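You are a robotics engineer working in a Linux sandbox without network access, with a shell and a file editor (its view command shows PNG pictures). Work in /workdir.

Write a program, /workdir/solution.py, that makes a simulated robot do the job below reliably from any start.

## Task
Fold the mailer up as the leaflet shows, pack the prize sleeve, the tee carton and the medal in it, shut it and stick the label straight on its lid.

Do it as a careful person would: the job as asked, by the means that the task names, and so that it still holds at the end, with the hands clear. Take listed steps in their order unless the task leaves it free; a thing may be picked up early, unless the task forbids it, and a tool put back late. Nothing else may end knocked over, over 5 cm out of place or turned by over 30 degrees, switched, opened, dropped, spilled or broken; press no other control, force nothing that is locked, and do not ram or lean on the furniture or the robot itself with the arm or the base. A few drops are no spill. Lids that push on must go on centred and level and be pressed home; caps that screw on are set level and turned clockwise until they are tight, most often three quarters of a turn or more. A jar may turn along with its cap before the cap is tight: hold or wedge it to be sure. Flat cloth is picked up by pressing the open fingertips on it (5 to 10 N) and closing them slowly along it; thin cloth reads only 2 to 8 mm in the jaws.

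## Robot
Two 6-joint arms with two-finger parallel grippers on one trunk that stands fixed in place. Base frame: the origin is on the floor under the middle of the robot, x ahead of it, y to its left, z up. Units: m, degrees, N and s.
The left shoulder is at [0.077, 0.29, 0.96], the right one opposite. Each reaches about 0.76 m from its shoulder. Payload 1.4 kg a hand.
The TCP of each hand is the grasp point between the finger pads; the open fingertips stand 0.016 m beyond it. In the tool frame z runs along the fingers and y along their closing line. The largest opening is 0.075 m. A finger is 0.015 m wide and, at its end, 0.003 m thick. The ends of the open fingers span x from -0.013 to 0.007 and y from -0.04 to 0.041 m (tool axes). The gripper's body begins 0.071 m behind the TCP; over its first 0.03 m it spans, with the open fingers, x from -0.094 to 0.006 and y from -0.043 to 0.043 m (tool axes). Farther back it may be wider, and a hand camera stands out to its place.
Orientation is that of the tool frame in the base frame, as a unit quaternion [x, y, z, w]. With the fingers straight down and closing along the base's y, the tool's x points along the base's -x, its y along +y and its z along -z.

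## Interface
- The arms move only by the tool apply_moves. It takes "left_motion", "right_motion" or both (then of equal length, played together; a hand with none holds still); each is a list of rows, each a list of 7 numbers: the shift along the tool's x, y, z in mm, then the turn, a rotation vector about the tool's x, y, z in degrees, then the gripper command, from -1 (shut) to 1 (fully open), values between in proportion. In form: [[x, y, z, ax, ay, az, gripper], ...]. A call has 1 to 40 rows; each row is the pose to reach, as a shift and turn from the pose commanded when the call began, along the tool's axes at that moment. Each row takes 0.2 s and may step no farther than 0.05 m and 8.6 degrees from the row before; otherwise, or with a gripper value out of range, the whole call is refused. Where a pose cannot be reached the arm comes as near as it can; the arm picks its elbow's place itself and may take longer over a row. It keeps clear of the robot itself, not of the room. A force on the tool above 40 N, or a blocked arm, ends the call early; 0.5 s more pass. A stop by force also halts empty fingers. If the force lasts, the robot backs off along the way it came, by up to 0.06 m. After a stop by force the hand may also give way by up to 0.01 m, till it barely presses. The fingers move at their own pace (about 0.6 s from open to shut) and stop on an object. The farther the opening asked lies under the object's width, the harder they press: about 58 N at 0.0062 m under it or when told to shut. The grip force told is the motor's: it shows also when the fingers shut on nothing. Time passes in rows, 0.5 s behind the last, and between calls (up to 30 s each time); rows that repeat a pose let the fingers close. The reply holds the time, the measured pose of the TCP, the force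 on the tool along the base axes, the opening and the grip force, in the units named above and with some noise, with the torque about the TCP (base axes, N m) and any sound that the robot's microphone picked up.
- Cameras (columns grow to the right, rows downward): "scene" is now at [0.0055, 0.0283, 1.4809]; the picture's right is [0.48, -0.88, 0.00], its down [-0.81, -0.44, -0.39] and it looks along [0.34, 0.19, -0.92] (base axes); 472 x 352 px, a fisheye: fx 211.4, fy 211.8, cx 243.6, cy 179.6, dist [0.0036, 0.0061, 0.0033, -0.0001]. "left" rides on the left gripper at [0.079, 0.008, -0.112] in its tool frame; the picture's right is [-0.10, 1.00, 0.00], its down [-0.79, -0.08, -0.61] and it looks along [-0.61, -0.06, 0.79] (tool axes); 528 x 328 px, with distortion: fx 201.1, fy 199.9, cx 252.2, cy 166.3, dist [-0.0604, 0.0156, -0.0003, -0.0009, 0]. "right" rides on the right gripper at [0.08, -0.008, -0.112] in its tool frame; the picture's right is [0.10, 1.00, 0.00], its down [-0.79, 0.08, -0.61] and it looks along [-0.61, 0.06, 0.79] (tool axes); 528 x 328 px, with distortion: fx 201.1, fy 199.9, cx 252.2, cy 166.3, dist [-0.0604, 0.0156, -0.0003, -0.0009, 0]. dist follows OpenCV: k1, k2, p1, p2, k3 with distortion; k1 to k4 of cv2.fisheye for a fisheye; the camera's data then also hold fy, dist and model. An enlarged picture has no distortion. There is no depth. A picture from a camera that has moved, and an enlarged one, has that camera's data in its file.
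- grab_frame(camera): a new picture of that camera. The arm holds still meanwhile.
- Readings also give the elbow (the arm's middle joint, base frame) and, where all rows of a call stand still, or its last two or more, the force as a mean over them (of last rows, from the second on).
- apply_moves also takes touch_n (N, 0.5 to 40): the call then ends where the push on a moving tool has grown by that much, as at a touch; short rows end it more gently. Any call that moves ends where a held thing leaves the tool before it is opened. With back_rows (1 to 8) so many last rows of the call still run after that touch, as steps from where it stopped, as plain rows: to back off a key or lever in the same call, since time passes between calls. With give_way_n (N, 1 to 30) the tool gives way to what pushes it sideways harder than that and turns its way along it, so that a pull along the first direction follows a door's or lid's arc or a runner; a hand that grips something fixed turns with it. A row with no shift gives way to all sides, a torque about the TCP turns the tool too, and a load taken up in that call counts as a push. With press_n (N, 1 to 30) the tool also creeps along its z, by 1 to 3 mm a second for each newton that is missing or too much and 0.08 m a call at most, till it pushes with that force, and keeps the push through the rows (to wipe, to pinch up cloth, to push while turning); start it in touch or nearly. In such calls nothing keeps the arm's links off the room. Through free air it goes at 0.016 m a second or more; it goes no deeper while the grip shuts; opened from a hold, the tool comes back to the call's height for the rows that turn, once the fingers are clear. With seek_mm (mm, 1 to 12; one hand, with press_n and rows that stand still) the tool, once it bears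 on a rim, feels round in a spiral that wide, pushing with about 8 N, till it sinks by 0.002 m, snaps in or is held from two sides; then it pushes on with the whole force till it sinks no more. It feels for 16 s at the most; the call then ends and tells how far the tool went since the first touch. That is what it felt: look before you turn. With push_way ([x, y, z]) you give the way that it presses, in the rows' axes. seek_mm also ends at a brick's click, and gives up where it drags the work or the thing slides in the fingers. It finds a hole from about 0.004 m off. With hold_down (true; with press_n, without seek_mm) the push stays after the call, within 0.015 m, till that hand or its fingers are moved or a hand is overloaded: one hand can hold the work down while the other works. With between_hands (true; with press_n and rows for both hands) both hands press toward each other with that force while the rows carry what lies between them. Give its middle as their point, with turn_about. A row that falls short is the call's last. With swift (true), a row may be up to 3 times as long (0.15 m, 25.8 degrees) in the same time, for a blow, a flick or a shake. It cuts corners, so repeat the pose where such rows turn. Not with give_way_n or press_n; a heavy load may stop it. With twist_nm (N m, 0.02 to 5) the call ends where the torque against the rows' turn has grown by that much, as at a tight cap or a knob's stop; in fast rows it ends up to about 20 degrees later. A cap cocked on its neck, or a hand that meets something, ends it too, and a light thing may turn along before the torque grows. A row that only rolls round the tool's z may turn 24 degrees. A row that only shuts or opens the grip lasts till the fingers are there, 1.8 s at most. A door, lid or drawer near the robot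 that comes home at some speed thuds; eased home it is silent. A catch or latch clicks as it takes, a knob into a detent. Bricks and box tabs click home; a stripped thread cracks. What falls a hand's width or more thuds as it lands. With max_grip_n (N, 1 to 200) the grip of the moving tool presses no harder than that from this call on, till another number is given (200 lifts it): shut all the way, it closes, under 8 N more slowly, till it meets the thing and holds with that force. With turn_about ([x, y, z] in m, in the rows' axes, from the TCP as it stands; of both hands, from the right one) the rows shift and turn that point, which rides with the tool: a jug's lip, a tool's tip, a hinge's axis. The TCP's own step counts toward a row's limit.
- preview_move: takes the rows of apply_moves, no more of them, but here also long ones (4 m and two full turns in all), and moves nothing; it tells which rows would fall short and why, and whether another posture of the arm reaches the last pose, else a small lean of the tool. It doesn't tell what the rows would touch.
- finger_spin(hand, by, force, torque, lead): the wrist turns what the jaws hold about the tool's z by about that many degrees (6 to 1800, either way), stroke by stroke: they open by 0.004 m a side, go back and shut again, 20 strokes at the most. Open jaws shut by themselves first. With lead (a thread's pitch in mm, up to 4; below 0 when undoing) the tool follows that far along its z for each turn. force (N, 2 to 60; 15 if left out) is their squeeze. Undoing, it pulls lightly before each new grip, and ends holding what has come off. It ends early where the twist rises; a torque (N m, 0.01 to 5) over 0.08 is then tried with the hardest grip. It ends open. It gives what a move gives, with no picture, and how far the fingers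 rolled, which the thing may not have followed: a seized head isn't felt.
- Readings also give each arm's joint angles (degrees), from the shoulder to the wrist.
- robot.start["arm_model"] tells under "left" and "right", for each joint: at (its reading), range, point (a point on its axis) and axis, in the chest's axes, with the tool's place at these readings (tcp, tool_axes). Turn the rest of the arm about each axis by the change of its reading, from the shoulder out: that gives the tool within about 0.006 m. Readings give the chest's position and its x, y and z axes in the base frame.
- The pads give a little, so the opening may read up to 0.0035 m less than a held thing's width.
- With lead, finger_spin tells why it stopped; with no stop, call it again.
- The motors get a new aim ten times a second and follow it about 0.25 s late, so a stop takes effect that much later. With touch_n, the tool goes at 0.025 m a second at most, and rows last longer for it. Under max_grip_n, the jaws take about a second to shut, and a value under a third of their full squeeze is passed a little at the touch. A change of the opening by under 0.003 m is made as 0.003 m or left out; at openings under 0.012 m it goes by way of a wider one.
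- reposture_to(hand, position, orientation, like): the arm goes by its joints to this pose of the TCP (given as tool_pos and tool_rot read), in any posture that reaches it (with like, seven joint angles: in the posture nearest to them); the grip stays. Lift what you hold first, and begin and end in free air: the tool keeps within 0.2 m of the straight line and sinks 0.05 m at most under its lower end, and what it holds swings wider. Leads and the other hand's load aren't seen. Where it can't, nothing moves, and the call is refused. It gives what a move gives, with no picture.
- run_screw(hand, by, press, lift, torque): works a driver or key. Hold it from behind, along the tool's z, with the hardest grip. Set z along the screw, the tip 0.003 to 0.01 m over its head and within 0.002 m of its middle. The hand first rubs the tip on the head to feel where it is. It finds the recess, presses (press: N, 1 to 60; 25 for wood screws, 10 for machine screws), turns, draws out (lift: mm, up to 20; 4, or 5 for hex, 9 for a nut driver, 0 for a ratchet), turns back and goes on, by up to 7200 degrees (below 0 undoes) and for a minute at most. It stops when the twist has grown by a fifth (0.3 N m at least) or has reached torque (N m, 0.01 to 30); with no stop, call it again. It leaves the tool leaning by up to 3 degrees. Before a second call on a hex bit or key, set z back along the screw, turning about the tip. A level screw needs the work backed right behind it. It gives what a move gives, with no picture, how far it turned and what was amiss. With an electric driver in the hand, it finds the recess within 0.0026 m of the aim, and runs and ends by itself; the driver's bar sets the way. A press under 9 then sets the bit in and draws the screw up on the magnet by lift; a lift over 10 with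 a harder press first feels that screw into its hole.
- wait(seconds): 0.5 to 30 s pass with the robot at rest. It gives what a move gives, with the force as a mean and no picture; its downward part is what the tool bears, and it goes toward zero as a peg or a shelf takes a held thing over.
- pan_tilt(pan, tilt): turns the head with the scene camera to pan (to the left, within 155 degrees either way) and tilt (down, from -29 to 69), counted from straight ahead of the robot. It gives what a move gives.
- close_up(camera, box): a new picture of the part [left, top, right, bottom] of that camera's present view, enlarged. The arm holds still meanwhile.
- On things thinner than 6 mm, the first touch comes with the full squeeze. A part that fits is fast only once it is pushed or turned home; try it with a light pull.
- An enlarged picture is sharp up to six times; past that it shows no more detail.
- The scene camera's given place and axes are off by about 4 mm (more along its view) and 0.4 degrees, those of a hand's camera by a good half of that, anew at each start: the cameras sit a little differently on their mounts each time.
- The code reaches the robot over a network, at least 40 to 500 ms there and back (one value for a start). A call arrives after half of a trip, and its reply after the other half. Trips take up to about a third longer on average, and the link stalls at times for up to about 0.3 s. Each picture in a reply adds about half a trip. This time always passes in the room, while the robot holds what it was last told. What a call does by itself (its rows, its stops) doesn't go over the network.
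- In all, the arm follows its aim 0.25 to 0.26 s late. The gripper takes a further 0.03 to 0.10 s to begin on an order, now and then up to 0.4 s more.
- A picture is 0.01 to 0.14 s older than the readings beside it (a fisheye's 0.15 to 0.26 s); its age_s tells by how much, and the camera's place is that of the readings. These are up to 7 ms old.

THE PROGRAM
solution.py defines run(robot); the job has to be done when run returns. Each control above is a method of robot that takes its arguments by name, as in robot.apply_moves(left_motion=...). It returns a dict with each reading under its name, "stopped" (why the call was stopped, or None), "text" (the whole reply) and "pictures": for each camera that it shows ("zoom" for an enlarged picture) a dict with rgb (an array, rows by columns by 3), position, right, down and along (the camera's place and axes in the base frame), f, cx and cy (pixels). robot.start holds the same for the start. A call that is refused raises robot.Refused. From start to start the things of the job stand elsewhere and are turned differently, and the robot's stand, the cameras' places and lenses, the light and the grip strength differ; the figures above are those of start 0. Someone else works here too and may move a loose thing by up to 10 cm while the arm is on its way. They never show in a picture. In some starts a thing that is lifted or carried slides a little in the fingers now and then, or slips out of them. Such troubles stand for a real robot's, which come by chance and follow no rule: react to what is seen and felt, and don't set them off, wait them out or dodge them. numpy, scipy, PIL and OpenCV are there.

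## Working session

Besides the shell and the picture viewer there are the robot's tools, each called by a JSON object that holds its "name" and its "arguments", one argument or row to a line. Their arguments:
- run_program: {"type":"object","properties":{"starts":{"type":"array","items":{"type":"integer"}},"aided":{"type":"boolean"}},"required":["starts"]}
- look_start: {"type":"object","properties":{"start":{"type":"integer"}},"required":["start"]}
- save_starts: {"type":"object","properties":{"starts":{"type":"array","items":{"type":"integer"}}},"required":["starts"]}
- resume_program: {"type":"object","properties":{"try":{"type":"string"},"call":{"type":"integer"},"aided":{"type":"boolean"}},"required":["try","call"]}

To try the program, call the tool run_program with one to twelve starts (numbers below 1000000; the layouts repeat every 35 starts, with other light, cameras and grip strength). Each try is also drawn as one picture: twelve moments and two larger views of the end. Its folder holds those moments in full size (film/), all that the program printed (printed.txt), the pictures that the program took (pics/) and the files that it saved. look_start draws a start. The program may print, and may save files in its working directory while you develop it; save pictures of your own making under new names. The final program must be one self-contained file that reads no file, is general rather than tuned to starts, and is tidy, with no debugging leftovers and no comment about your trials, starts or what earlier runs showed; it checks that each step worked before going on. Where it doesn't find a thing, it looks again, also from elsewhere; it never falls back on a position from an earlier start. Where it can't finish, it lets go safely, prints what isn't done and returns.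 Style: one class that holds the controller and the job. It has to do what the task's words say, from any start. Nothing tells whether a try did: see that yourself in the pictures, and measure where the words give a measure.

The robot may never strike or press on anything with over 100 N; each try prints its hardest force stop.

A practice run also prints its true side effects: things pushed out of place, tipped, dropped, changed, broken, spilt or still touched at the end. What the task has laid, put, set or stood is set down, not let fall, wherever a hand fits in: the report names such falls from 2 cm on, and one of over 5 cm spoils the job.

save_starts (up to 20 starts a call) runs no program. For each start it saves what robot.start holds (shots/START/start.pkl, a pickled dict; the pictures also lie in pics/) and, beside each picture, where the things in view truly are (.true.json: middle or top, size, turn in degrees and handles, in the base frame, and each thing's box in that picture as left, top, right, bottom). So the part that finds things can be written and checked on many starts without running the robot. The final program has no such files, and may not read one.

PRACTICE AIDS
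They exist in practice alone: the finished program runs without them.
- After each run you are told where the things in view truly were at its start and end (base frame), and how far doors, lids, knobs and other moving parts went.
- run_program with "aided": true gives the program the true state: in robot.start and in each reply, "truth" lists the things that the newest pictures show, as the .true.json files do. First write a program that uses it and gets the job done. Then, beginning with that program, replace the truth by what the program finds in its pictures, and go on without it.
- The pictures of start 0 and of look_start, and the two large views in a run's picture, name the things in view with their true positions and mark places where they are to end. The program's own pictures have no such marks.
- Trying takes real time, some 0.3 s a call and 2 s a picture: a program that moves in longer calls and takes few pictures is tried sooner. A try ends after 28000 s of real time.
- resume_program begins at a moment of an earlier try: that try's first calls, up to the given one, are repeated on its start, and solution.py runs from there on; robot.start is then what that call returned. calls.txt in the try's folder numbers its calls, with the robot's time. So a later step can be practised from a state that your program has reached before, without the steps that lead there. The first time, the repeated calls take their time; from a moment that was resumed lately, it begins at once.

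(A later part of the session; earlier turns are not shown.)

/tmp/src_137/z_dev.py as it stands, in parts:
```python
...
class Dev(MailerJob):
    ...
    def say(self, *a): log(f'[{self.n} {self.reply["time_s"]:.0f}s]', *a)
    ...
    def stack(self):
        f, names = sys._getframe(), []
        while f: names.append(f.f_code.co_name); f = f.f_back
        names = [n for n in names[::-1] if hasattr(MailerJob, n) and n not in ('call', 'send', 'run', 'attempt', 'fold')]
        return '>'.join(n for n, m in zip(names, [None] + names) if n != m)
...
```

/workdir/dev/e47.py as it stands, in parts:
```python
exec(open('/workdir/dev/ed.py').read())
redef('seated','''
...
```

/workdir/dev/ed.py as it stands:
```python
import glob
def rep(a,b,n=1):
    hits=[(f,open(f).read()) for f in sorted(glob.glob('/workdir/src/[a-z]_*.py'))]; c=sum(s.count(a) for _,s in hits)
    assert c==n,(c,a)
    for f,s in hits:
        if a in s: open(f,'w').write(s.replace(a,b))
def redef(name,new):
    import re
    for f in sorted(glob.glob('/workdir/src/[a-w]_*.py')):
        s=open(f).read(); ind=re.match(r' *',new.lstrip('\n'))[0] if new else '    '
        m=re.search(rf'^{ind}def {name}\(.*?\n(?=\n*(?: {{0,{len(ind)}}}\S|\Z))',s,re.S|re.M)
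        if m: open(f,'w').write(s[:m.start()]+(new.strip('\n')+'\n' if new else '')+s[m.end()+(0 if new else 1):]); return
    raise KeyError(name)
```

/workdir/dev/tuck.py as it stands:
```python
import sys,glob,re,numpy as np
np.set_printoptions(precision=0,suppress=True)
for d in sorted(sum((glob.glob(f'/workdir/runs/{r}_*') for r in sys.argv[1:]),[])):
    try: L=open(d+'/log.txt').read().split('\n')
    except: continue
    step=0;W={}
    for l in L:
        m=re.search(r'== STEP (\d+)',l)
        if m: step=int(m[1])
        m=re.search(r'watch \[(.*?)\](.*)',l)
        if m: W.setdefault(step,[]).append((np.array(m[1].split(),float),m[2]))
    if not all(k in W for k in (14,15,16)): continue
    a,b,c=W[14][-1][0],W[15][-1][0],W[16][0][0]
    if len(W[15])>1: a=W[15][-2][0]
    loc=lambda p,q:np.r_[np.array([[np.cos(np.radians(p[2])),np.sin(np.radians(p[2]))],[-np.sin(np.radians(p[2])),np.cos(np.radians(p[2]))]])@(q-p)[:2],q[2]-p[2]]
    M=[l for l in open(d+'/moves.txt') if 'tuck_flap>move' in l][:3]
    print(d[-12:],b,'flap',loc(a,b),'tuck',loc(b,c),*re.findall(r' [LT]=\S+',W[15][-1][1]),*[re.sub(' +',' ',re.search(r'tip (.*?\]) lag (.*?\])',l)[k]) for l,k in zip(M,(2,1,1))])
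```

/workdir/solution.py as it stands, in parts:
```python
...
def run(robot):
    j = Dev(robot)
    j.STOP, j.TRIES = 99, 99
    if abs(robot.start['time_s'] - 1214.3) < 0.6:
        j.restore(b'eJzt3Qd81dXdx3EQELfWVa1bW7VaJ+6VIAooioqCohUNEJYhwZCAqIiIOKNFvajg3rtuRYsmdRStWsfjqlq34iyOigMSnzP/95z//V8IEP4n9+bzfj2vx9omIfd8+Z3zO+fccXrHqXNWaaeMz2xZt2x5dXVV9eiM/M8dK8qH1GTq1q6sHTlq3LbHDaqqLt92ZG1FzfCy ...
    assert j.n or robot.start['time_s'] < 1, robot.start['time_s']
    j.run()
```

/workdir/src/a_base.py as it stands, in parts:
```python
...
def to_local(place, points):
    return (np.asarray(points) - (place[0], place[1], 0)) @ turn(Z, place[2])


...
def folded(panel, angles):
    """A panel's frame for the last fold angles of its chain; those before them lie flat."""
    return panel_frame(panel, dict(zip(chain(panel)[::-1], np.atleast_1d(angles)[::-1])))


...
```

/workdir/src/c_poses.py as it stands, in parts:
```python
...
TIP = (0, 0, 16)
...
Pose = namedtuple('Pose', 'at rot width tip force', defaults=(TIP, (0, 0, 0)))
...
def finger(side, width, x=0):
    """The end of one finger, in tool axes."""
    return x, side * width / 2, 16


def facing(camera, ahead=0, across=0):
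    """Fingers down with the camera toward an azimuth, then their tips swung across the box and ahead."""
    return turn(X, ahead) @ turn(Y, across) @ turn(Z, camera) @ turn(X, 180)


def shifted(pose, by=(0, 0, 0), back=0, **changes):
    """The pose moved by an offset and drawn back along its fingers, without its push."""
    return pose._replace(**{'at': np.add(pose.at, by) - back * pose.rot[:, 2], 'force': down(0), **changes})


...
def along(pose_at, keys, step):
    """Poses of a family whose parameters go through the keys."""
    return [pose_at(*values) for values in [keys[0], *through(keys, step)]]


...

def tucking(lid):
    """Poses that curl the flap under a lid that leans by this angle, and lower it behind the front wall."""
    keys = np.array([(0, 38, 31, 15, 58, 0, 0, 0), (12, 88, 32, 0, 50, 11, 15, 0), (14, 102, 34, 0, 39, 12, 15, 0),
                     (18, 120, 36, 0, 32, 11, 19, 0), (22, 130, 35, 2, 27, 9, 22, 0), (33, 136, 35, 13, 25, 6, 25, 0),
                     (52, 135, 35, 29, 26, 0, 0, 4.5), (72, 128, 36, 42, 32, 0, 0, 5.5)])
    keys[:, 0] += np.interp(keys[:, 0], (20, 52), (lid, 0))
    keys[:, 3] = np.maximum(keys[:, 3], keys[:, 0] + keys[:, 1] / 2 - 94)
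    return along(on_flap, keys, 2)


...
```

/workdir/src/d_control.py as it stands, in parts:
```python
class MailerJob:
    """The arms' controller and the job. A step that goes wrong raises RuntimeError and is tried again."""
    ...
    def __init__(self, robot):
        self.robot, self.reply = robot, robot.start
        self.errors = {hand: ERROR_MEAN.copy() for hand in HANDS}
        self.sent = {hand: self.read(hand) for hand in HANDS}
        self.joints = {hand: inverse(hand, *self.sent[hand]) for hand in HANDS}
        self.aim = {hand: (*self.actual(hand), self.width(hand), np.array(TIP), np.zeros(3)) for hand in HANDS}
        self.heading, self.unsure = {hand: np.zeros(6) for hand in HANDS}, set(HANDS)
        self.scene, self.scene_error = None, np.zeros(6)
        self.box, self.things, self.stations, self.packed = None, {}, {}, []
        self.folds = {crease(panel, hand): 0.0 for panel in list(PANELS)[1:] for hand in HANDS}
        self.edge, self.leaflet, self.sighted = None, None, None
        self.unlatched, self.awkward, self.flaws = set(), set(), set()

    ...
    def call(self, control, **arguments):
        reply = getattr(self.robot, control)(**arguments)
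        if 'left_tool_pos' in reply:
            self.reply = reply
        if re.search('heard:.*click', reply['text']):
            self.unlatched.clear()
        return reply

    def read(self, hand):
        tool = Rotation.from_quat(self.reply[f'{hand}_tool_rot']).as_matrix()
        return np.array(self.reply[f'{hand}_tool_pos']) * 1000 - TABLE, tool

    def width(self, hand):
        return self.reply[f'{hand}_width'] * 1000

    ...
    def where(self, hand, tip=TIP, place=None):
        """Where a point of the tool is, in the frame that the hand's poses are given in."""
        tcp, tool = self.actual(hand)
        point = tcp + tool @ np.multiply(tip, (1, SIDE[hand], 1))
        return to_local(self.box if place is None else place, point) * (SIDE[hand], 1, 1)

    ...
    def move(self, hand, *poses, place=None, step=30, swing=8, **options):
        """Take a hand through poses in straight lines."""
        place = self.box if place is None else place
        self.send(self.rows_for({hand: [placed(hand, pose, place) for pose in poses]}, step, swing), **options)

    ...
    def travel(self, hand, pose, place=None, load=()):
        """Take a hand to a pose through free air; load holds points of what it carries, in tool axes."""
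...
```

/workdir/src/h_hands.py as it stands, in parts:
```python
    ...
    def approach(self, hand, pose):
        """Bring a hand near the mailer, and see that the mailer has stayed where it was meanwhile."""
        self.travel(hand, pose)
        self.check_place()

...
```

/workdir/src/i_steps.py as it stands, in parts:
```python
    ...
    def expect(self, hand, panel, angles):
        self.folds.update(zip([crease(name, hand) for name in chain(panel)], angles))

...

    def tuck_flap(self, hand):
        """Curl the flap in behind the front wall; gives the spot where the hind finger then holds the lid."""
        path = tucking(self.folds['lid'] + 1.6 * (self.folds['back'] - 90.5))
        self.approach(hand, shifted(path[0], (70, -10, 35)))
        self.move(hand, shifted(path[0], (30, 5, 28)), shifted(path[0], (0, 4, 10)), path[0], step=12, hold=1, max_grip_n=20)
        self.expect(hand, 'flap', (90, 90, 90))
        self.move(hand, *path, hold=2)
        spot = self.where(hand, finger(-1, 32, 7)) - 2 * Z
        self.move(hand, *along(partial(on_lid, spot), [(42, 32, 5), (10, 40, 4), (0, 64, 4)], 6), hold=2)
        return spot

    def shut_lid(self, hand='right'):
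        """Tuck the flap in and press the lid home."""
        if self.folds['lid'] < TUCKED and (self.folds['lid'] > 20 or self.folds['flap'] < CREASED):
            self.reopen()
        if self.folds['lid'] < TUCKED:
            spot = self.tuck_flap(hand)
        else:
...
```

View /tmp/a.png

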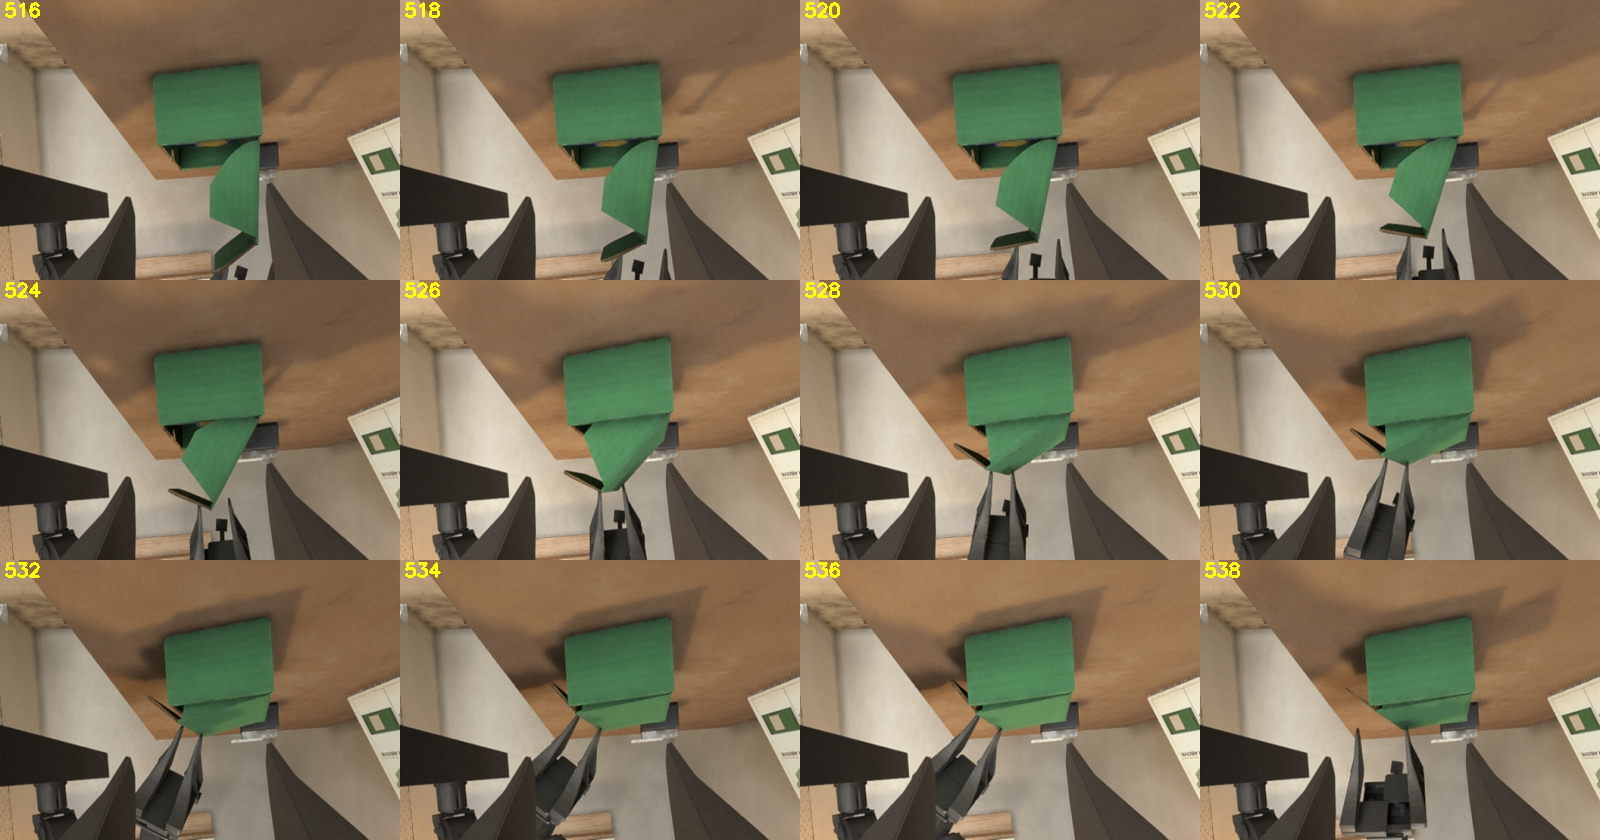

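```bash
cd /workdir && grep -l "front on flap" runs/*/log.txt | tr '\n' ' '; echo; for f in $(grep -l "Dev.TAG = '[-0-9]" runs/1[0-3]*/solution.py); do d=$(dirname $f); echo $(basename $d | sed s/start//) $(grep -oh "Dev.TAG = '[^']*'" $f | sed 's/Dev.TAG = //' | head -2) $(grep -m1 -oh "keys = np.array(\[([^)]*), ([^)]*)" $f | sed 's/keys = np.array(.//; s/, /,/g') $(grep "watch" $d/log.txt | grep -oE " L=\S+" | head -3 | tr -d '\n'); done; python3 dev/tuck.py 135 136 2>/dev/null | sed -E 's/ +/ /g' | cut -c1-150 | head -3; for d in runs/13[056]_*; do echo $(basename $d | sed s/start//) $(grep -B1 "STEP 17" $d/log.txt | grep -oE " [LT]=\S+" | head -2) $(grep "tuck_flap>move" $d/moves.txt | sed -n 2p | grep -oE "tip \[[^]]*\]" | sed -E 's/ +/ /g'); done | paste - - - ; grep "tuck" runs/150*/moves.txt | sed -n 9,10p
```

```text
runs/113_start157/log.txt runs/117_start157/log.txt runs/119_start157/log.txt runs/122_start157/log.txt runs/127_start157/log.txt 
114_157 '0/0/0' (0,38,31,15,58,0,0,0),(11,86,31,0,50,11,15,0) L=90 L=90
115_157 '0/-6/1' (0,38,31,15,58,0,0,0),(11,86,31,0,50,11,15,0) L=79 L=56
116_157 '0/7/-13' (0,38,31,15,58,0,0,0),(11,86,31,0,50,11,15,0) L=90 L=90
117_157 '0/-6/1' (0,38,31,15,58,0,0,0),(11,86,31,0,50,11,15,0)
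118_157 '0/-6/1' (0,38,31,15,58,0,0,0),(11,86,31,0,50,11,15,0) L=78 L=55
119_157 '0/-6/1' (0,38,31,15,58,0,0,0),(11,86,31,0,50,11,15,0)
120_157 '0/-6/1' (0,38,31,15,58,0,0,0),(12,88,32,0,50,11,15,0) L=90 L=90
121_157 '0/-5/-15' (0,38,31,15,58,0,0,0),(12,88,32,0,50,11,15,0) L=31 L=38
122_157 '0/-5/-15' (0,38,31,15,58,0,0,0),(12,88,32,0,50,11,15,0)
123_157 '0/-5/-15' (0,38,31,15,58,0,0,0),(12,88,32,0,50,11,15,0) L=90 L=90
124_157 '0/-4/-1' (0,38,31,15,58,0,0,0),(12,88,32,0,50,11,15,0) L=90 L=90
125_157 '0/-8/8/0/0/-5' (0,38,31,15,58,0,0,0),(12,88,32,0,50,11,15,0) L=90 L=57 L=30
126_157 '0/-8/8/0/0/-5' (0,38,31,15,58,0,0,0),(12,88,32,0,50,11,15,0) L=90 L=56 L=91
127_157 '0/-8/8/0/0/-5' (0,38,31,15,58,0,0,0),(12,88,32,0,50,11,15,0) L=90 L=54
128_157 '0/-8/8/0/0/-5' (0,38,31,15,58,0,0,0),(12,88,32,0,50,11,15,0) L=90 L=-28 L=45
129_157 '0/-8/8/0/0/-5' (0,38,31,15,58,0,0,0),(12,88,32,0,50,11,15,0) L=90 L=57 L=8
135_start179 [401. 2. -88.] flap [-4. 12. 0.] tuck [ 3. -8. -4.] T=36 [ 0.4 -1. -0.9] [ 11.5 11.9 134.6] [ 11.4 -19.7 70.9]
135_start183 [418. 29. -88.] flap [-6. 13. 0.] tuck [ 4. -8. -4.] T=37 [-1.1 0.4 1.5] [ 13.2 13.3 137.9] [ 13.2 -19.9 72.7]
135_start184 [404. -1. -89.] flap [-1. 0. -0.] tuck [ 3. -4. -1.] T=55 [-0.8 -1.5 -2.9] [ 13.8 18. 137.6] [ 14.1 -19.6 73.7]
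130_175 L=90 T=90 tip [ 12.3 12.3 134.2]	130_176 L=93 T=90 tip [ 12.8 9.3 133.9]	130_177 L=90 T=90 tip [ 11.6 9. 135.7]
130_178	130_179	130_180 L=90 T=90 tip [ 12.1 13.4 135.2]
130_181 L=90 T=90 tip [ 13. 15.1 135.5]	130_182 L=90 T=90 tip [ 12.3 12.7 136.9]	135_179 L=90 T=90 tip [ 11.5 11.9 134.6]
135_183 L=93 T=90 tip [ 13.2 13.3 137.9]	135_184 L=90 T=90 tip [ 13.8 18. 137.6]	135_185 L=90 T=90 tip [ 12.9 14.1 135.7]
135_186 L=90 T=90 tip [ 13.1 17.7 137.3]	135_187 L=90 T=90 tip [ 12. 11.8 135.5]	135_188 L=90 T=90 tip [ 13.3 15.6 135.7]
135_189 L=90 T=90 tip [ 12.8 12.4 135.5]	135_190 L=90 T=90 tip [ 14. 9.4 133.1]	135_191 L=94 T=89 tip [ 12.5 13. 134.6]
135_192 L=94 T=89 tip [ 10.9 15.4 137.3]	135_193 L=94 T=90 tip [ 14.6 10.2 136.8]	136_194 T=49 tip [ 11.7 10.7 137. ]
136_195 T=37 tip [ 12.5 15.2 137.7]	136_196 T=58 tip [ 13.7 16.8 135.4]	136_197 T=37 tip [ 12.7 14.1 135. ]
136_198 T=39 tip [ 12.1 12.6 135.5]	136_199 T=34 tip [ 12.3 12.8 134.1]	136_200 T=37 tip [ 11.9 10.6 134.9]
136_201 T=53 tip [ 12.3 15. 136.1]	136_203 T=48 tip [ 10.5 3.3 133.7]	136_205 T=36 tip [ 12.8 11.3 133.9]
136_206 T=37 tip [ 13. 14.8 134.6]	136_208 T=33 tip [ 11.9 10.8 135.8]	
```

```bash
cd /workdir && for r in 113 119 122; do grep -h "front on flap" runs/${r}_start157/log.txt | sed -E 's/ +/ /g; s/\[ /[/g; s/^\[[0-9]+ [0-9]+s\] //; s/front on //; s/hind on //; s/ push.*//' | head -10; echo; done; grep -h -A2 "keys = np.array(\[(0, 38" runs/{113,119,120,122,123}_start157/solution.py | sed -E 's/ +//g; s/keys=np.array//' | grep -v '^--' | paste - - - | uniq; for s in 136_start203 136_start196 136_start208 149_start400; do grep "fold_flap>bend>wait" runs/$s/moves.txt | sed -E 's/ +/ /g'; done
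```

```text
L=1 T=55 w=56/56 box [0. 0.] flap [18.2 30.4 -2.8] lid [18.2 32.4 -31.3] lag [0.2 0.1 -1. ]
L=6 T=58 w=53/54 box [0. 0.] flap [18.3 31.5 -0.3] lid [18.2 21.8 -26. ] lag [0.3 3. -0.8]
L=8 T=73 w=53/51 box [0. 0.] flap [19.3 38.9 3. ] lid [19.4 7.2 -14.7] lag [1.3 2.8 -2. ]
L=9 T=81 w=50/50 box [0. 0.] flap [21. 38.7 4.5] lid [21.2 -2.6 -10.7] lag [3. 4.7 -1.7]
L=10 T=89 w=47/48 box [0. 0.] flap [20.8 39.5 6.2] lid [21. -13.1 -6.6] lag [2.8 5.3 -2.4]
L=11 T=92 w=39/38 box [0. 0.] flap [19.4 34.2 5.9] lid [19.5 -13.4 -4. ] lag [1.4 7.7 -0.2]
L=13 T=95 w=32/32 box [0. 0.] flap [19.4 29.9 6.4] lid [19.5 -15.4 -2.2] lag [1.4 9.1 2.8]
L=15 T=104 w=30/29 box [1. -0.2] flap [17.9 29.2 6.6] lid [18. -20.1 -1.9] lag [-0.1 8.7 3.8]
L=17 T=111 w=26/25 box [1. -0.2] flap [18.3 27.9 6.5] lid [18.4 -23. -1.6] lag [0.3 7.3 5.9]
L=29 T=122 w=24/24 box [1. -0.2] flap [18.5 28.6 3.7] lid [18.5 -27.2 0.1] lag [0.5 1.9 4.7]

L=10 T=79 w=52/50 box [0. 0.] flap [19.6 29.3 6. ] lid [19.6 -8.3 -21.4] lag [1.6 2.7 -4.7]
L=9 T=87 w=46/46 box [0. 0.] flap [19.6 30.9 7.5] lid [19.8 -13.1 -13.9] lag [1.6 4.9 -5.1]
L=10 T=89 w=40/40 box [0. 0.] flap [19.2 29.1 8.4] lid [19.3 -15.1 -10.5] lag [1.2 7.1 -3.1]
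L=12 T=91 w=35/36 box [0. 0.] flap [18.5 25.6 9.2] lid [18.6 -16.5 -8.7] lag [0.5 9.4 -0.7]
L=14 T=92 w=32/32 box [1. -0.2] flap [17.1 23.8 9.2] lid [17.1 -17. -7.8] lag [-0.9 9.7 2.8]
L=16 T=96 w=29/29 box [1. -0.2] flap [17.3 22.3 9.9] lid [17.3 -19.3 -7.3] lag [-0.7 9.7 4.5]
L=20 T=99 w=27/25 box [1. -0.2] flap [17.8 20.6 10.5] lid [17.9 -22.2 -6.9] lag [-0.2 6.8 4.8]
L=29 T=101 w=24/24 box [1. -0.2] flap [17.3 19.9 10.4] lid [17.4 -24.7 -4.6] lag [-0.7 1.2 4.4]
L=54 T=82 w=22/23 box [0.6 12.2] flap [18.2 13.2 10.3] lid [20.1 -24.2 -0.4] lag [0.2 -18.9 -9.9]
L=62 T=73 w=22/23 box [0.6 12.2] flap [18.9 11. 9.2] lid [20.8 -22.6 -0.6] lag [0.9 -21.3 -12.7]

L=22 T=128 w=34/34 box [0. 0.] flap [17.2 26.9 0.8] lid [17.2 -29.2 -10.5] lag [-0.8 6.6 5.7]
L=23 T=146 w=28/28 box [-0.4 -2. ] flap [17. 34.3 3.8] lid [17. -39. -10.3] lag [-1. 15.6 5.1]
L=25 T=150 w=27/27 box [-0.6 -2.9] flap [17.4 40.9 3.8] lid [17.6 -40.9 -10.2] lag [-0.6 22.7 9.1]
L=35 T=150 w=27/27 box [-0.6 -2.9] flap [17.4 41.3 4.7] lid [17.8 -42.3 -10.7] lag [-0.6 22.7 12. ]
L=57 T=149 w=27/29 box [-0.3 -6.1] flap [17.6 37. 7.3] lid [17.8 -46.2 -12.3] lag [-0.4 17.7 10.1]
L=71 T=144 w=33/32 box [-0.7 -8. ] flap [18.6 38.1 7.6] lid [18.5 -50.1 -13.3] lag [0.6 17.1 10.5]

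([(0,38,31,15,58,0,0,0),(11,86,31,0,50,11,15,0),(14,98,31,0,38,12,15,0),	(20,124,31,0,25,10,20,0),(33,135,33,10,23,6,25,0),(52,135,34,26,25,0,0,4.5),	(72,128,36,42,32,0,0,5.5)])
([(0,38,31,15,58,0,0,0),(12,88,32,0,50,11,15,0),(13,104,35,0,40,12,15,0),	(17,123,41,0,35,10,20,0),(22,133,41,0,29,8,22,0),(33,138,40,10,27,6,25,0),	(52,136,38,26,27,0,0,4.5),(72,128,37,42,32,0,0,5.5)])
([(0,38,31,15,58,0,0,0),(12,88,32,0,50,11,15,0),(14,102,34,0,39,12,15,0),	(18,120,36,0,32,11,19,0),(22,130,35,2,27,9,22,0),(33,136,35,13,25,6,25,0),	(52,135,35,29,26,0,0,4.5),(72,128,36,42,32,0,0,5.5)])
512 fold_flap>bend>wait r tip [ 19.5 36.3 156.6] lag [-1.2 5.3 7.3] w 2.2 F [-1. -1. 3.]
491 fold_flap>bend>wait r tip [ 23.6 45.7 156.3] lag [7.6 2.4 6. ] w 2.4 F [ 2. 1. 10.]
511 fold_flap>bend>wait r tip [ 22.8 36.2 153.7] lag [-1.6 1.7 3.9] w 2.1 F [-1. -0. 4.]
505 fold_flap>bend>wait r tip [ 17.8 33.3 156.4] lag [-4.6 6.4 7.9] w 2.4 F [-0. -0. 3.]
```

```bash
cd /workdir && cat > dev/e48.py <<'E'
exec(open('/workdir/dev/ed.py').read())
rep('''def tucking(lid):''','''def tucking(lid, limp=False):''')
rep('''    keys[:, 0] += np.interp(keys[:, 0], (20, 52), (lid, 0))
''','''    if limp:  # the lid sinks ahead of the flap, so the finger bears farther out and follows it
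        keys = np.vstack([(0, 38, 37, 15, 66, 0, 0, 0), (12, 64, 38, 8, 62, 7, 15, 0), (16, 88, 37, 0, 55, 11, 14, 0),
                          (17, 102, 37, 0, 43, 12, 14, 0), (20, 120, 37, 0, 33, 11, 17, 0), keys[4:]])
    keys[:, 0] += np.interp(keys[:, 0], (20, 52), (lid, 0))
''')
rep('''self.edge, self.leaflet, self.sighted = None, None, None''','''self.edge, self.leaflet, self.sighted, self.limp = None, None, None, False''')
redef('tuck_flap','''
    def tuck_flap(self, hand):
        """Curl the flap in behind the front wall; gives the spot where the hind finger then holds the lid."""
        path = tucking(self.folds['lid'] + 1.6 * (self.folds['back'] - 90.5), self.limp)
        self.approach(hand, shifted(path[0], (70, -10, 35)))
        self.move(hand, shifted(path[0], (30, 5, 28)), shifted(path[0], (0, 4, 10)), path[0], step=12, hold=1, max_grip_n=20)
        self.expect(hand, 'flap', (90, 90, 90))
        curling, lowering = path[:40], path[40:]
        self.move(hand, *curling)
        fresh, self.limp = not self.limp, True  # a crease that has been bent once is softer
        if fresh and self.where(hand, curling[-1].tip)[1] < curling[-1].at[1] - 6:
            raise RuntimeError('the lid gave way instead of the flap')
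        self.move(hand, *lowering, hold=2)
        spot = self.where(hand, finger(-1, 32, 7)) - 2 * Z
        self.move(hand, *along(partial(on_lid, spot), [(42, 32, 5), (10, 40, 4), (0, 64, 4)], 6), hold=2)
        return spot
''')
E
python3 dev/e48.py && cat > src/x16.py <<'E'
def trace(self, hand, pose):
    self.call('close_up', camera='left', box=[110, 45, 395, 222]); T = self.truth
    try:
        L, F = (T.get(n, {}).get('now', np.nan) for n in ('mailer lid', 'mailer tuck flap'))
        d = to_local(self.box, np.array(T['mailer']['centre']) * 1000)[:2].round() if 'mailer' in T else ''
        w = self.width(hand); a = self.where(hand, finger(1, w, 7)); rot, shift = folded('flap', (90.8, L, F))
        self.say(f'TR L={L:.0f} T={F:.0f} w={w:.0f}', d, 'at', np.round(pose.at)[1:], 'lag', (a - pose.at)[1:], 'on flap', ((a - shift) @ rot - (0, 200.6, 0))[1:])
    except Exception as e: self.say('trace error', repr(e))
Dev.trace = trace
def move2(self, hand, *poses, **k):
    if len(poses) < 35 or not self.stack().endswith('tuck_flap') or not self.tracing: return MailerJob.move(self, hand, *poses, **k)
    for i in range(0, len(poses), 10):
        MailerJob.move(self, hand, *poses[i:i + 10]); self.trace(hand, poses[i:i + 10][-1])
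Dev.move = move2
def tuck2(self, hand):
    self.tracing = self.limp
    if self.limp: self.travel('left', Pose((190, -10, 110), facing(0, 0, 55), 75))
    return MailerJob.tuck_flap(self, hand)
Dev.tuck_flap = tuck2
E
dev/mk x=x16.py from=149_400:509 stop=18 tries=2
```

```text
(no output)
```

{"name": "resume_program", "arguments": {
  "try": "149_start400",
  "call": 509,
  "aided": true
}}

```text
start 400: the program ran to its end; ended at 1332 s after 54 calls; force stops 0; side effects: none; picture: runs/151_start400/film.png
truly, at the start (base frame, m): mailer middle [0.388, -0.039, 0.741], turned -105.0 degrees; prize sleeve middle [0.541, 0.204, 0.761], turned 38.0 degrees; mailer inside top [0.392, -0.04, 0.743], turned -105.0 degrees; tee carton middle [0.357, 0.211, 0.749], turned 92.0 degrees; medal middle [0.346, -0.275, 0.749], turned -20.0 degrees; label middle [0.527, -0.262, 0.804], turned -80.0 degrees; mailer right wall top middle [0.35, -0.178, 0.741], turned to -0.0 degrees (shut 90.0, open 0.0); mailer right inner wall middle [0.342, -0.207, 0.741], turned to -0.0 degrees (shut 90.0, open 0.0); mailer right outer wall middle [0.358, -0.147, 0.741], turned to -0.0 degrees (shut 90.0, open 0.0); mailer right back ear middle [0.434, -0.157, 0.741], turned to 0.0 degrees (shut 90.0, open 0.0); mailer right front ear middle [0.288, -0.116, 0.741], turned to -0.0 degrees (shut 90.0, open 0.0); mailer right lid wing middle [0.511, -0.169, 0.741], turned to 0.0 degrees (shut 90.0, open 0.0); mailer back wall middle [0.463, -0.06, 0.741], turned to -0.0 degrees (shut 90.0, open 0.0); mailer front wall middle [0.314, -0.018, 0.741], turned to 0.0 degrees (shut 90.0, open 0.0); label block middle [0.555, -0.257, 0.772], turned -80.0 degrees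; mailer lid middle [0.536, -0.08, 0.741], turned to -0.0 degrees (shut 90.0, open 0.0)
truly, at the end (base frame, m): mailer middle [0.416, 0.012, 0.741], turned -84.0 degrees; prize sleeve middle [0.414, 0.049, 0.764], turned 6.0 degrees; tee carton middle [0.427, -0.012, 0.752], turned -175.0 degrees; medal middle [0.422, -0.014, 0.77], turned 6.0 degrees; label middle [0.527, -0.262, 0.804], turned -80.0 degrees; label block middle [0.555, -0.257, 0.772], turned -80.0 degrees; mailer left wall top middle [0.408, 0.092, 0.798], turned to 94.8 degrees (shut 90.0, open 0.0); mailer left front ear middle [0.38, 0.089, 0.769], turned to 89.4 degrees (shut 90.0, open 0.0); mailer left outer wall middle [0.408, 0.095, 0.77], turned to 89.5 degrees (shut 90.0, open 0.0)
truly, parts that move: mailer right wall top turns from 90 (shut) to 0 (open) degrees: -0 at the start, -0 to 94.8 on the way, 94.7 at the end; mailer right inner wall turns from 90 (shut) to 0 (open) degrees: -0 at the start, -0 to 84.5 on the way, 84.5 at the end; mailer right outer wall turns from 90 (shut) to 0 (open) degrees: -0 at the start, -0 to 89.5 on the way, 89.5 at the end; mailer right back ear turns from 90 (shut) to 0 (open) degrees: 0 at the start, 0 to 0 on the way, 0 at the end; mailer right front ear turns from 90 (shut) to 0 (open) degrees: -0 at the start, -0 to 89.4 on the way, 89.4 at the end; mailer right lid wing turns from 90 (shut) to 0 (open) degrees: 0 at the start, 0 to 88.9 on the way, 88.9 at the end; mailer back wall turns from 90 (shut) to 0 (open) degrees: -0 at the start, -0 to 91.4 on the way, 91.3 at the end; mailer front wall turns from 90 (shut) to 0 (open) degrees: 0 at the start, 0 to 89.5 on the way, 89.1 at the end
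retry 524 shutting the lid : the lid gave way instead of the flap
halt at 17
```

```bash
cd /workdir; r=$(ls -d runs/151*); sed -E 's/ +/ /g; s/\[ /[/g; s/ Lo=.*//' $r/log.txt | cut -c1-150
```

```text
[509 1214s] == STEP 17 shutting the lid
[520 1237s] watch [412.8 23.5 -82.7] m0.43 err [-0.2 5.5 -0.7] tilt 0 F=89 B=90 L=90 T=90
[522 1244s] side truth [91.3, 14.2, 47.9]
[524 1248s] watch [414.9 23.9 -81.6] m0.87 err [1.9 5.9 0.4] tilt 0 F=90 B=90 L=17 T=48
[524 1248s] FAILED shutting the lid : the lid gave way instead of the flap / None ['shut_lid', 'tuck2', 'tuck_flap']
[524 1248s] == STEP 17 shutting the lid
[530 1264s] TR L=25 T=54 w=63 [6. -3.] at [-28. 153.] lag [0.3 -0.2] on flap [35.9 -2.7]
[532 1267s] TR L=32 T=70 w=60 [6. -3.] at [-36. 133.] lag [0.2 0.9] on flap [33.7 -2.7]
[534 1271s] TR L=33 T=84 w=51 [6. 5.] at [-34. 118.] lag [0.3 1. ] on flap [35.2 2. ]
[536 1274s] TR L=41 T=97 w=38 [6. 5.] at [-29. 107.] lag [1.8 1.6] on flap [23.3 4.4]
[538 1278s] TR L=48 T=115 w=30 [6. 5.] at [-20. 100.] lag [-2.1 -0.4] on flap [20.4 6.5]
[539 1281s] ! close>shut_lid>tuck_flap>move stopped in row 7 (right hand): the held thing left the tool; the commanded pose is now the measured one
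[541 1282s] TR L=56 T=126 w=26 [4. 12.] at [-20. 90.] lag [1.1 -2.8] on flap [24.3 11. ]
[543 1286s] TR L=65 T=122 w=26 [9. 8.] at [-24. 81.] lag [-4.2 -6.7] on flap [24.2 6.9]
[545 1289s] TR L=65 T=120 w=30 [9. 9.] at [-30. 55.] lag [2.1 7.7] on flap [35.1 6.5]
[547 1291s] TR L=65 T=120 w=32 [9. 9.] at [-30. 52.] lag [3.2 7.7] on flap [38. 6.5]
[559 1321s] watch [418. 17.6 -84.1] m0.90 err [2. 5.6 -0.1] tilt 0 F=89 B=91 L=90 T=90
[561 1326s] side truth [91.3, 91.5, 88.1]
[563 1331s] watch [417.9 17.6 -84.1] m0.89 err [1.9 5.6 -0.1] tilt 0 F=89 B=91 L=90 T=90
[563 1331s] END real 149 cpu 5
```

```bash
cd /workdir && cat > dev/e49.py <<'E'
exec(open('/workdir/dev/ed.py').read())
rep('''(12, 64, 38, 8, 62, 7, 15, 0), (16, 88, 37, 0, 55, 11, 14, 0),
                          (17, 102, 37, 0, 43, 12, 14, 0), (20, 120, 37, 0, 33, 11, 17, 0), keys[4:]])''','''(12, 64, 38, 8, 62, 7, 15, 0), (17, 88, 37, 0, 54, 11, 16, 0),
                          (20, 102, 37, 0, 42, 12, 17, 0), (25, 120, 37, 0, 33, 11, 20, 0), (30, 130, 36, 2, 28, 9, 23, 0),
                          (39, 136, 35, 13, 25, 6, 25, 0), keys[6:]])''')
rep('''        self.expect(hand, 'flap', (90, 90, 90))
        curling,''','''        curling,''')
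rep('''        self.move(hand, *lowering, hold=2)
''','''        self.expect(hand, 'flap', (90, 90, 90))
        self.move(hand, *lowering, hold=2)
''')
E
python3 dev/e49.py && dev/mk x=x16.py from=149_400:509 stop=18 tries=2
```

```text
(no output)
```

{"name": "resume_program", "arguments": {
  "try": "149_start400",
  "call": 509,
  "aided": true
}}

```text
start 400: the program ran to its end; ended at 1324 s after 45 calls; force stops 0; side effects: none; picture: runs/152_start400/film.png
truly, at the start (base frame, m): mailer middle [0.388, -0.039, 0.741], turned -105.0 degrees; prize sleeve middle [0.541, 0.204, 0.761], turned 38.0 degrees; mailer inside top [0.392, -0.04, 0.743], turned -105.0 degrees; tee carton middle [0.357, 0.211, 0.749], turned 92.0 degrees; medal middle [0.346, -0.275, 0.749], turned -20.0 degrees; label middle [0.527, -0.262, 0.804], turned -80.0 degrees; mailer right wall top middle [0.35, -0.178, 0.741], turned to -0.0 degrees (shut 90.0, open 0.0); mailer right inner wall middle [0.342, -0.207, 0.741], turned to -0.0 degrees (shut 90.0, open 0.0); mailer right outer wall middle [0.358, -0.147, 0.741], turned to -0.0 degrees (shut 90.0, open 0.0); mailer right back ear middle [0.434, -0.157, 0.741], turned to 0.0 degrees (shut 90.0, open 0.0); mailer right front ear middle [0.288, -0.116, 0.741], turned to -0.0 degrees (shut 90.0, open 0.0); mailer right lid wing middle [0.511, -0.169, 0.741], turned to 0.0 degrees (shut 90.0, open 0.0); mailer back wall middle [0.463, -0.06, 0.741], turned to -0.0 degrees (shut 90.0, open 0.0); mailer front wall middle [0.314, -0.018, 0.741], turned to 0.0 degrees (shut 90.0, open 0.0); label block middle [0.555, -0.257, 0.772], turned -80.0 degrees; mailer lid middle [0.536, -0.08, 0.741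], turned to -0.0 degrees (shut 90.0, open 0.0)
truly, at the end (base frame, m): mailer middle [0.463, 0.04, 0.741], turned -70.0 degrees; prize sleeve middle [0.451, 0.074, 0.764], turned 21.0 degrees; mailer inside top [0.467, 0.041, 0.743], turned -70.0 degrees; tee carton middle [0.48, 0.018, 0.752], turned -160.0 degrees; medal middle [0.476, 0.015, 0.77], turned 21.0 degrees; label middle [0.527, -0.262, 0.804], turned -80.0 degrees; mailer left lid wing middle [0.443, 0.11, 0.825], turned to 86.5 degrees (shut 90.0, open 0.0); mailer left wall top middle [0.436, 0.115, 0.798], turned to 94.8 degrees (shut 90.0, open 0.0); label block middle [0.555, -0.257, 0.772], turned -80.0 degrees; mailer left front ear middle [0.41, 0.106, 0.768], turned to 89.4 degrees (shut 90.0, open 0.0); mailer left outer wall middle [0.435, 0.118, 0.77], turned to 89.5 degrees (shut 90.0, open 0.0); mailer left inner wall middle [0.437, 0.112, 0.77], turned to 84.5 degrees (shut 90.0, open 0.0)
truly, parts that move: mailer right wall top turns from 90 (shut) to 0 (open) degrees: -0 at the start, -0 to 94.8 on the way, 94.8 at the end; mailer right inner wall turns from 90 (shut) to 0 (open) degrees: -0 at the start, -0 to 84.5 on the way, 84.5 at the end; mailer right outer wall turns from 90 (shut) to 0 (open) degrees: -0 at the start, -0 to 89.5 on the way, 89.5 at the end; mailer right back ear turns from 90 (shut) to 0 (open) degrees: 0 at the start, 0 to 0 on the way, 0 at the end; mailer right front ear turns from 90 (shut) to 0 (open) degrees: -0 at the start, -0 to 89.4 on the way, 89.4 at the end; mailer right lid wing turns from 90 (shut) to 0 (open) degrees: 0 at the start, 0 to 88.8 on the way, 86.1 at the end; mailer back wall turns from 90 (shut) to 0 (open) degrees: -0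 at the start, -0 to 91.3 on the way, 89.9 at the end; mailer front wall turns from 90 (shut) to 0 (open) degrees: 0 at the start, 0 to 90.6 on the way, 90.6 at the end
retry 520 shutting the lid : the lid gave way instead of the flap
retry 554 shutting the lid : the lid stands ajar
halt at 17
```

```bash
cd /workdir && r=$(ls -d runs/152*); sed -E 's/ +/ /g; s/\[ /[/g; s/ Lo=.*//; s/^\[([0-9]+) [0-9]+s\]/\1/' $r/log.txt | cut -c1-110; cp src/x16.py src/x17.py; cat >> src/x17.py <<'E'
def where2(self, hand, tip=TIP, place=None):
    r = MailerJob.where(self, hand, tip, place)
    return r + 30 * Y if sys._getframe(1).f_code.co_name == 'tuck_flap' and tip[1] > 0 else r
Dev.where = where2
E
dev/mk x=x17.py from=149_400:509 stop=18 tries=2
```

```text
509 == STEP 17 shutting the lid
516 watch [414.8 23.8 -81.7] m0.85 err [1.8 5.8 0.3] tilt 0 F=89 B=88 L=19 T=47
518 side truth [91.3, 13.5, 47.9]
520 watch [414.5 23.6 -81.7] m0.85 err [1.5 5.6 0.3] tilt 0 F=89 B=91 L=15 T=48
520 FAILED shutting the lid : the lid gave way instead of the flap / None ['shut_lid', 'tuck2', 'tuck_flap']
520 == STEP 17 shutting the lid
526 TR L=24 T=54 w=63 [5. -2.] at [-27. 154.] lag [0.5 0.1] on flap [36.2 -2.3]
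528 TR L=32 T=69 w=60 [5. -2.] at [-36. 133.] lag [0.3 0.4] on flap [33.5 -2.1]
530 TR L=35 T=83 w=51 [5. 5.] at [-35. 117.] lag [-0.2 0.7] on flap [34.3 2.4]
532 TR L=52 T=76 w=38 [4. 12.] at [-30. 104.] lag [0.5 -1.3] on flap [11.2 8.5]
534 TR L=67 T=62 w=30 [4. 20.] at [-22. 95.] lag [-5.3 -9.3] on flap [-3.1 13.8]
536 TR L=75 T=56 w=24 [3. 22.] at [-21. 87.] lag [-7.6 -14.1] on flap [-4.8 16.5]
538 TR L=81 T=49 w=28 [4. 22.] at [-25. 78.] lag [-15.2 -18.4] on flap [3.8 12.7]
540 TR L=85 T=45 w=31 [1. 26.] at [-30. 52.] lag [-10.5 -12. ] on flap [12.4 21.7]
550 watch [465.4 44.6 -69.9] m0.71 err [2.4 4.6 0.1] tilt 0 F=91 B=87 L=39 T=90
552 side truth [89.9, 36.6, 47.9]
554 watch [465.5 44.8 -69.9] m0.69 err [2.5 4.8 0.1] tilt 0 F=91 B=90 L=37 T=53
554 FAILED shutting the lid : the lid stands ajar / None []
554 END real 130 cpu 5
```

{"name": "resume_program", "arguments": {
  "try": "149_start400",
  "call": 509,
  "aided": true
}}

```text
start 400: the program ran to its end; ended at 1460 s after 93 calls; force stops 0; side effects: none; picture: runs/153_start400/film.png
truly, at the start (base frame, m): mailer middle [0.388, -0.039, 0.741], turned -105.0 degrees; prize sleeve middle [0.541, 0.204, 0.761], turned 38.0 degrees; mailer inside top [0.392, -0.04, 0.743], turned -105.0 degrees; tee carton middle [0.357, 0.211, 0.749], turned 92.0 degrees; medal middle [0.346, -0.275, 0.749], turned -20.0 degrees; label middle [0.527, -0.262, 0.804], turned -80.0 degrees; mailer right wall top middle [0.35, -0.178, 0.741], turned to -0.0 degrees (shut 90.0, open 0.0); mailer right inner wall middle [0.342, -0.207, 0.741], turned to -0.0 degrees (shut 90.0, open 0.0); mailer right outer wall middle [0.358, -0.147, 0.741], turned to -0.0 degrees (shut 90.0, open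 0.0); mailer right back ear middle [0.434, -0.157, 0.741], turned to 0.0 degrees (shut 90.0, open 0.0); mailer right front ear middle [0.288, -0.116, 0.741], turned to -0.0 degrees (shut 90.0, open 0.0); mailer right lid wing middle [0.511, -0.169, 0.741], turned to 0.0 degrees (shut 90.0, open 0.0); mailer back wall middle [0.463, -0.06, 0.741], turned to -0.0 degrees (shut 90.0, open 0.0); mailer front wall middle [0.314, -0.018, 0.741], turned to 0.0 degrees (shut 90.0, open 0.0); label block middle [0.555, -0.257, 0.772], turned -80.0 degrees; mailer lid middle [0.536, -0.08, 0.741], turned to -0.0 degrees (shut 90.0, open 0.0)
truly, at the end (base frame, m): mailer middle [0.438, 0.025, 0.741], turned -76.0 degrees; prize sleeve middle [0.428, 0.062, 0.764], turned 15.0 degrees; tee carton middle [0.449, 0.002, 0.752], turned -167.0 degrees; medal middle [0.442, 0.001, 0.77], turned 13.0 degrees; label middle [0.527, -0.262, 0.804], turned -80.0 degrees; label block middle [0.555, -0.257, 0.772], turned -80.0 degrees; mailer left wall top middle [0.418, 0.103, 0.798], turned to 93.4 degrees (shut 90.0, open 0.0); mailer left lid wing middle [0.417, 0.095, 0.809], turned to 88.0 degrees (shut 90.0, open 0.0); mailer left front ear middle [0.392, 0.096, 0.768], turned to 89.4 degrees (shut 90.0, open 0.0); mailer left outer wall middle [0.418, 0.106, 0.77], turned to 89.5 degrees (shut 90.0, open 0.0)
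truly, parts that move: mailer right wall top turns from 90 (shut) to 0 (open) degrees: -0 at the start, -0 to 94.8 on the way, 94.7 at the end; mailer right inner wall turns from 90 (shut) to 0 (open) degrees: -0 at the start, -0 to 84.6 on the way, 84.6 at the end; mailer right outer wall turns from 90 (shut) to 0 (open) degrees: -0 at the start, -0 to 89.5 on the way, 89.5 at the end; mailer right back ear turns from 90 (shut) to 0 (open) degrees: 0 at the start, 0 to 0 on the way, 0 at the end; mailer right front ear turns from 90 (shut) to 0 (open) degrees: -0 at the start, -0 to 89.4 on the way, 89.4 at the end; mailer right lid wing turns from 90 (shut) to 0 (open) degrees: 0 at the start, 0 to 88.8 on the way, 88 at the end; mailer back wall turns from 90 (shut) to 0 (open) degrees: -0 at the start, -0 to 91.4 on the way, 91.3 at the end; mailer front wall turns from 90 (shut) to 0 (open) degrees: 0 at the start, 0 to 91.4 on the way, 90.9 at the end
retry 527 shutting the lid : the lid stands ajar
retry 602 shutting the lid : the lid stands ajar
halt at 17
```

```bash
cd /workdir; r=$(ls -d runs/153*); sed -E 's/ +/ /g; s/\[ /[/g; s/ Lo=.*//; s/^\[([0-9]+) [0-9]+s\]/\1/' $r/log.txt | cut -c1-110
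```

```text
509 == STEP 17 shutting the lid
523 watch [437. 30.4 -71.5] m0.77 err [2. 7.4 0.5] tilt 0 F=89 B=93 L=79 T=90
525 side truth [91.3, 54.0, 38.5]
527 watch [436.9 29.1 -71.5] m0.82 err [1.9 6.1 0.5] tilt 0 F=90 B=92 L=54 T=35
527 FAILED shutting the lid : the lid stands ajar / None []
527 == STEP 17 shutting the lid
539 watch [438.8 30.5 -69.9] m0.58 err [1.8 6.5 0.1] tilt 0 F=90 B=88 T=45
541 side truth [89.3, -3.6, 39.2]
543 watch [439.1 30.8 -69.9] m0.73 err [2.1 6.8 0.1] tilt 0 F=90 B=88 T=37
548 grip close>shut_lid>reopen>fold_flap>stage>take>clamp>check_grip left 9.1
549 grip close>shut_lid>reopen>fold_flap>stage>carry>check_grip left 9.1
552 watch [407.8 23.2 -83.4] m0.84 err [1.8 5.2 -0.4] tilt 0 F=90 B=87 T=39
556 grip close>shut_lid>reopen>fold_flap>take>clamp>check_grip right 2.1
562 watch [412.9 25.7 -82.9] m0.83 err [1.9 5.7 0.1] tilt 0 F=90 B=88 T=50
564 side truth [89.4, 0.4, 50.9]
566 watch [412.9 25.8 -82.9] m0.81 err [1.9 5.8 0.1] tilt 0 F=90 B=90 T=51
572 TR L=15 T=52 w=63 [6. -3.] at [2. 170.] lag [-5.2 -4.3] on flap [30.5 -5.3]
574 TR L=25 T=60 w=60 [6. -3.] at [-13. 153.] lag [-6.1 -3.5] on flap [26.3 -4.1]
576 TR L=34 T=72 w=51 [5. 2.] at [-16. 137.] lag [-7.4 -4.5] on flap [19.1 -1.7]
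578 TR L=46 T=71 w=38 [6. 15.] at [-16. 122.] lag [-8.1 -6.9] on flap [6.9 5.1]
580 TR L=60 T=63 w=30 [5. 22.] at [-14. 109.] lag [-7.7 -10. ] on flap [-7.4 12. ]
582 TR L=72 T=59 w=27 [5. 23.] at [-17. 94.] lag [-10.2 -14.4] on flap [-5.7 14.9]
584 TR L=78 T=53 w=27 [5. 23.] at [-23. 82.] lag [-11.1 -17.4] on flap [0.6 15.9]
586 TR L=86 T=46 w=30 [5. 23.] at [-30. 58.] lag [-11.6 -13.4] on flap [10.2 17.9]
588 TR L=86 T=50 w=33 [4. 24.] at [-30. 52.] lag [-10.1 -11.9] on flap [13.6 20.6]
598 watch [439.6 29.6 -76.1] m0.88 err [1.6 4.6 -0.1] tilt 0 F=90 B=92 L=74 T=90
600 side truth [91.3, 54.0, 40.9]
602 watch [439.7 30. -76. ] m0.88 err [1.7 5. -0. ] tilt 0 F=91 B=92 L=54 T=44
602 FAILED shutting the lid : the lid stands ajar / None []
602 END real 332 cpu 10
```

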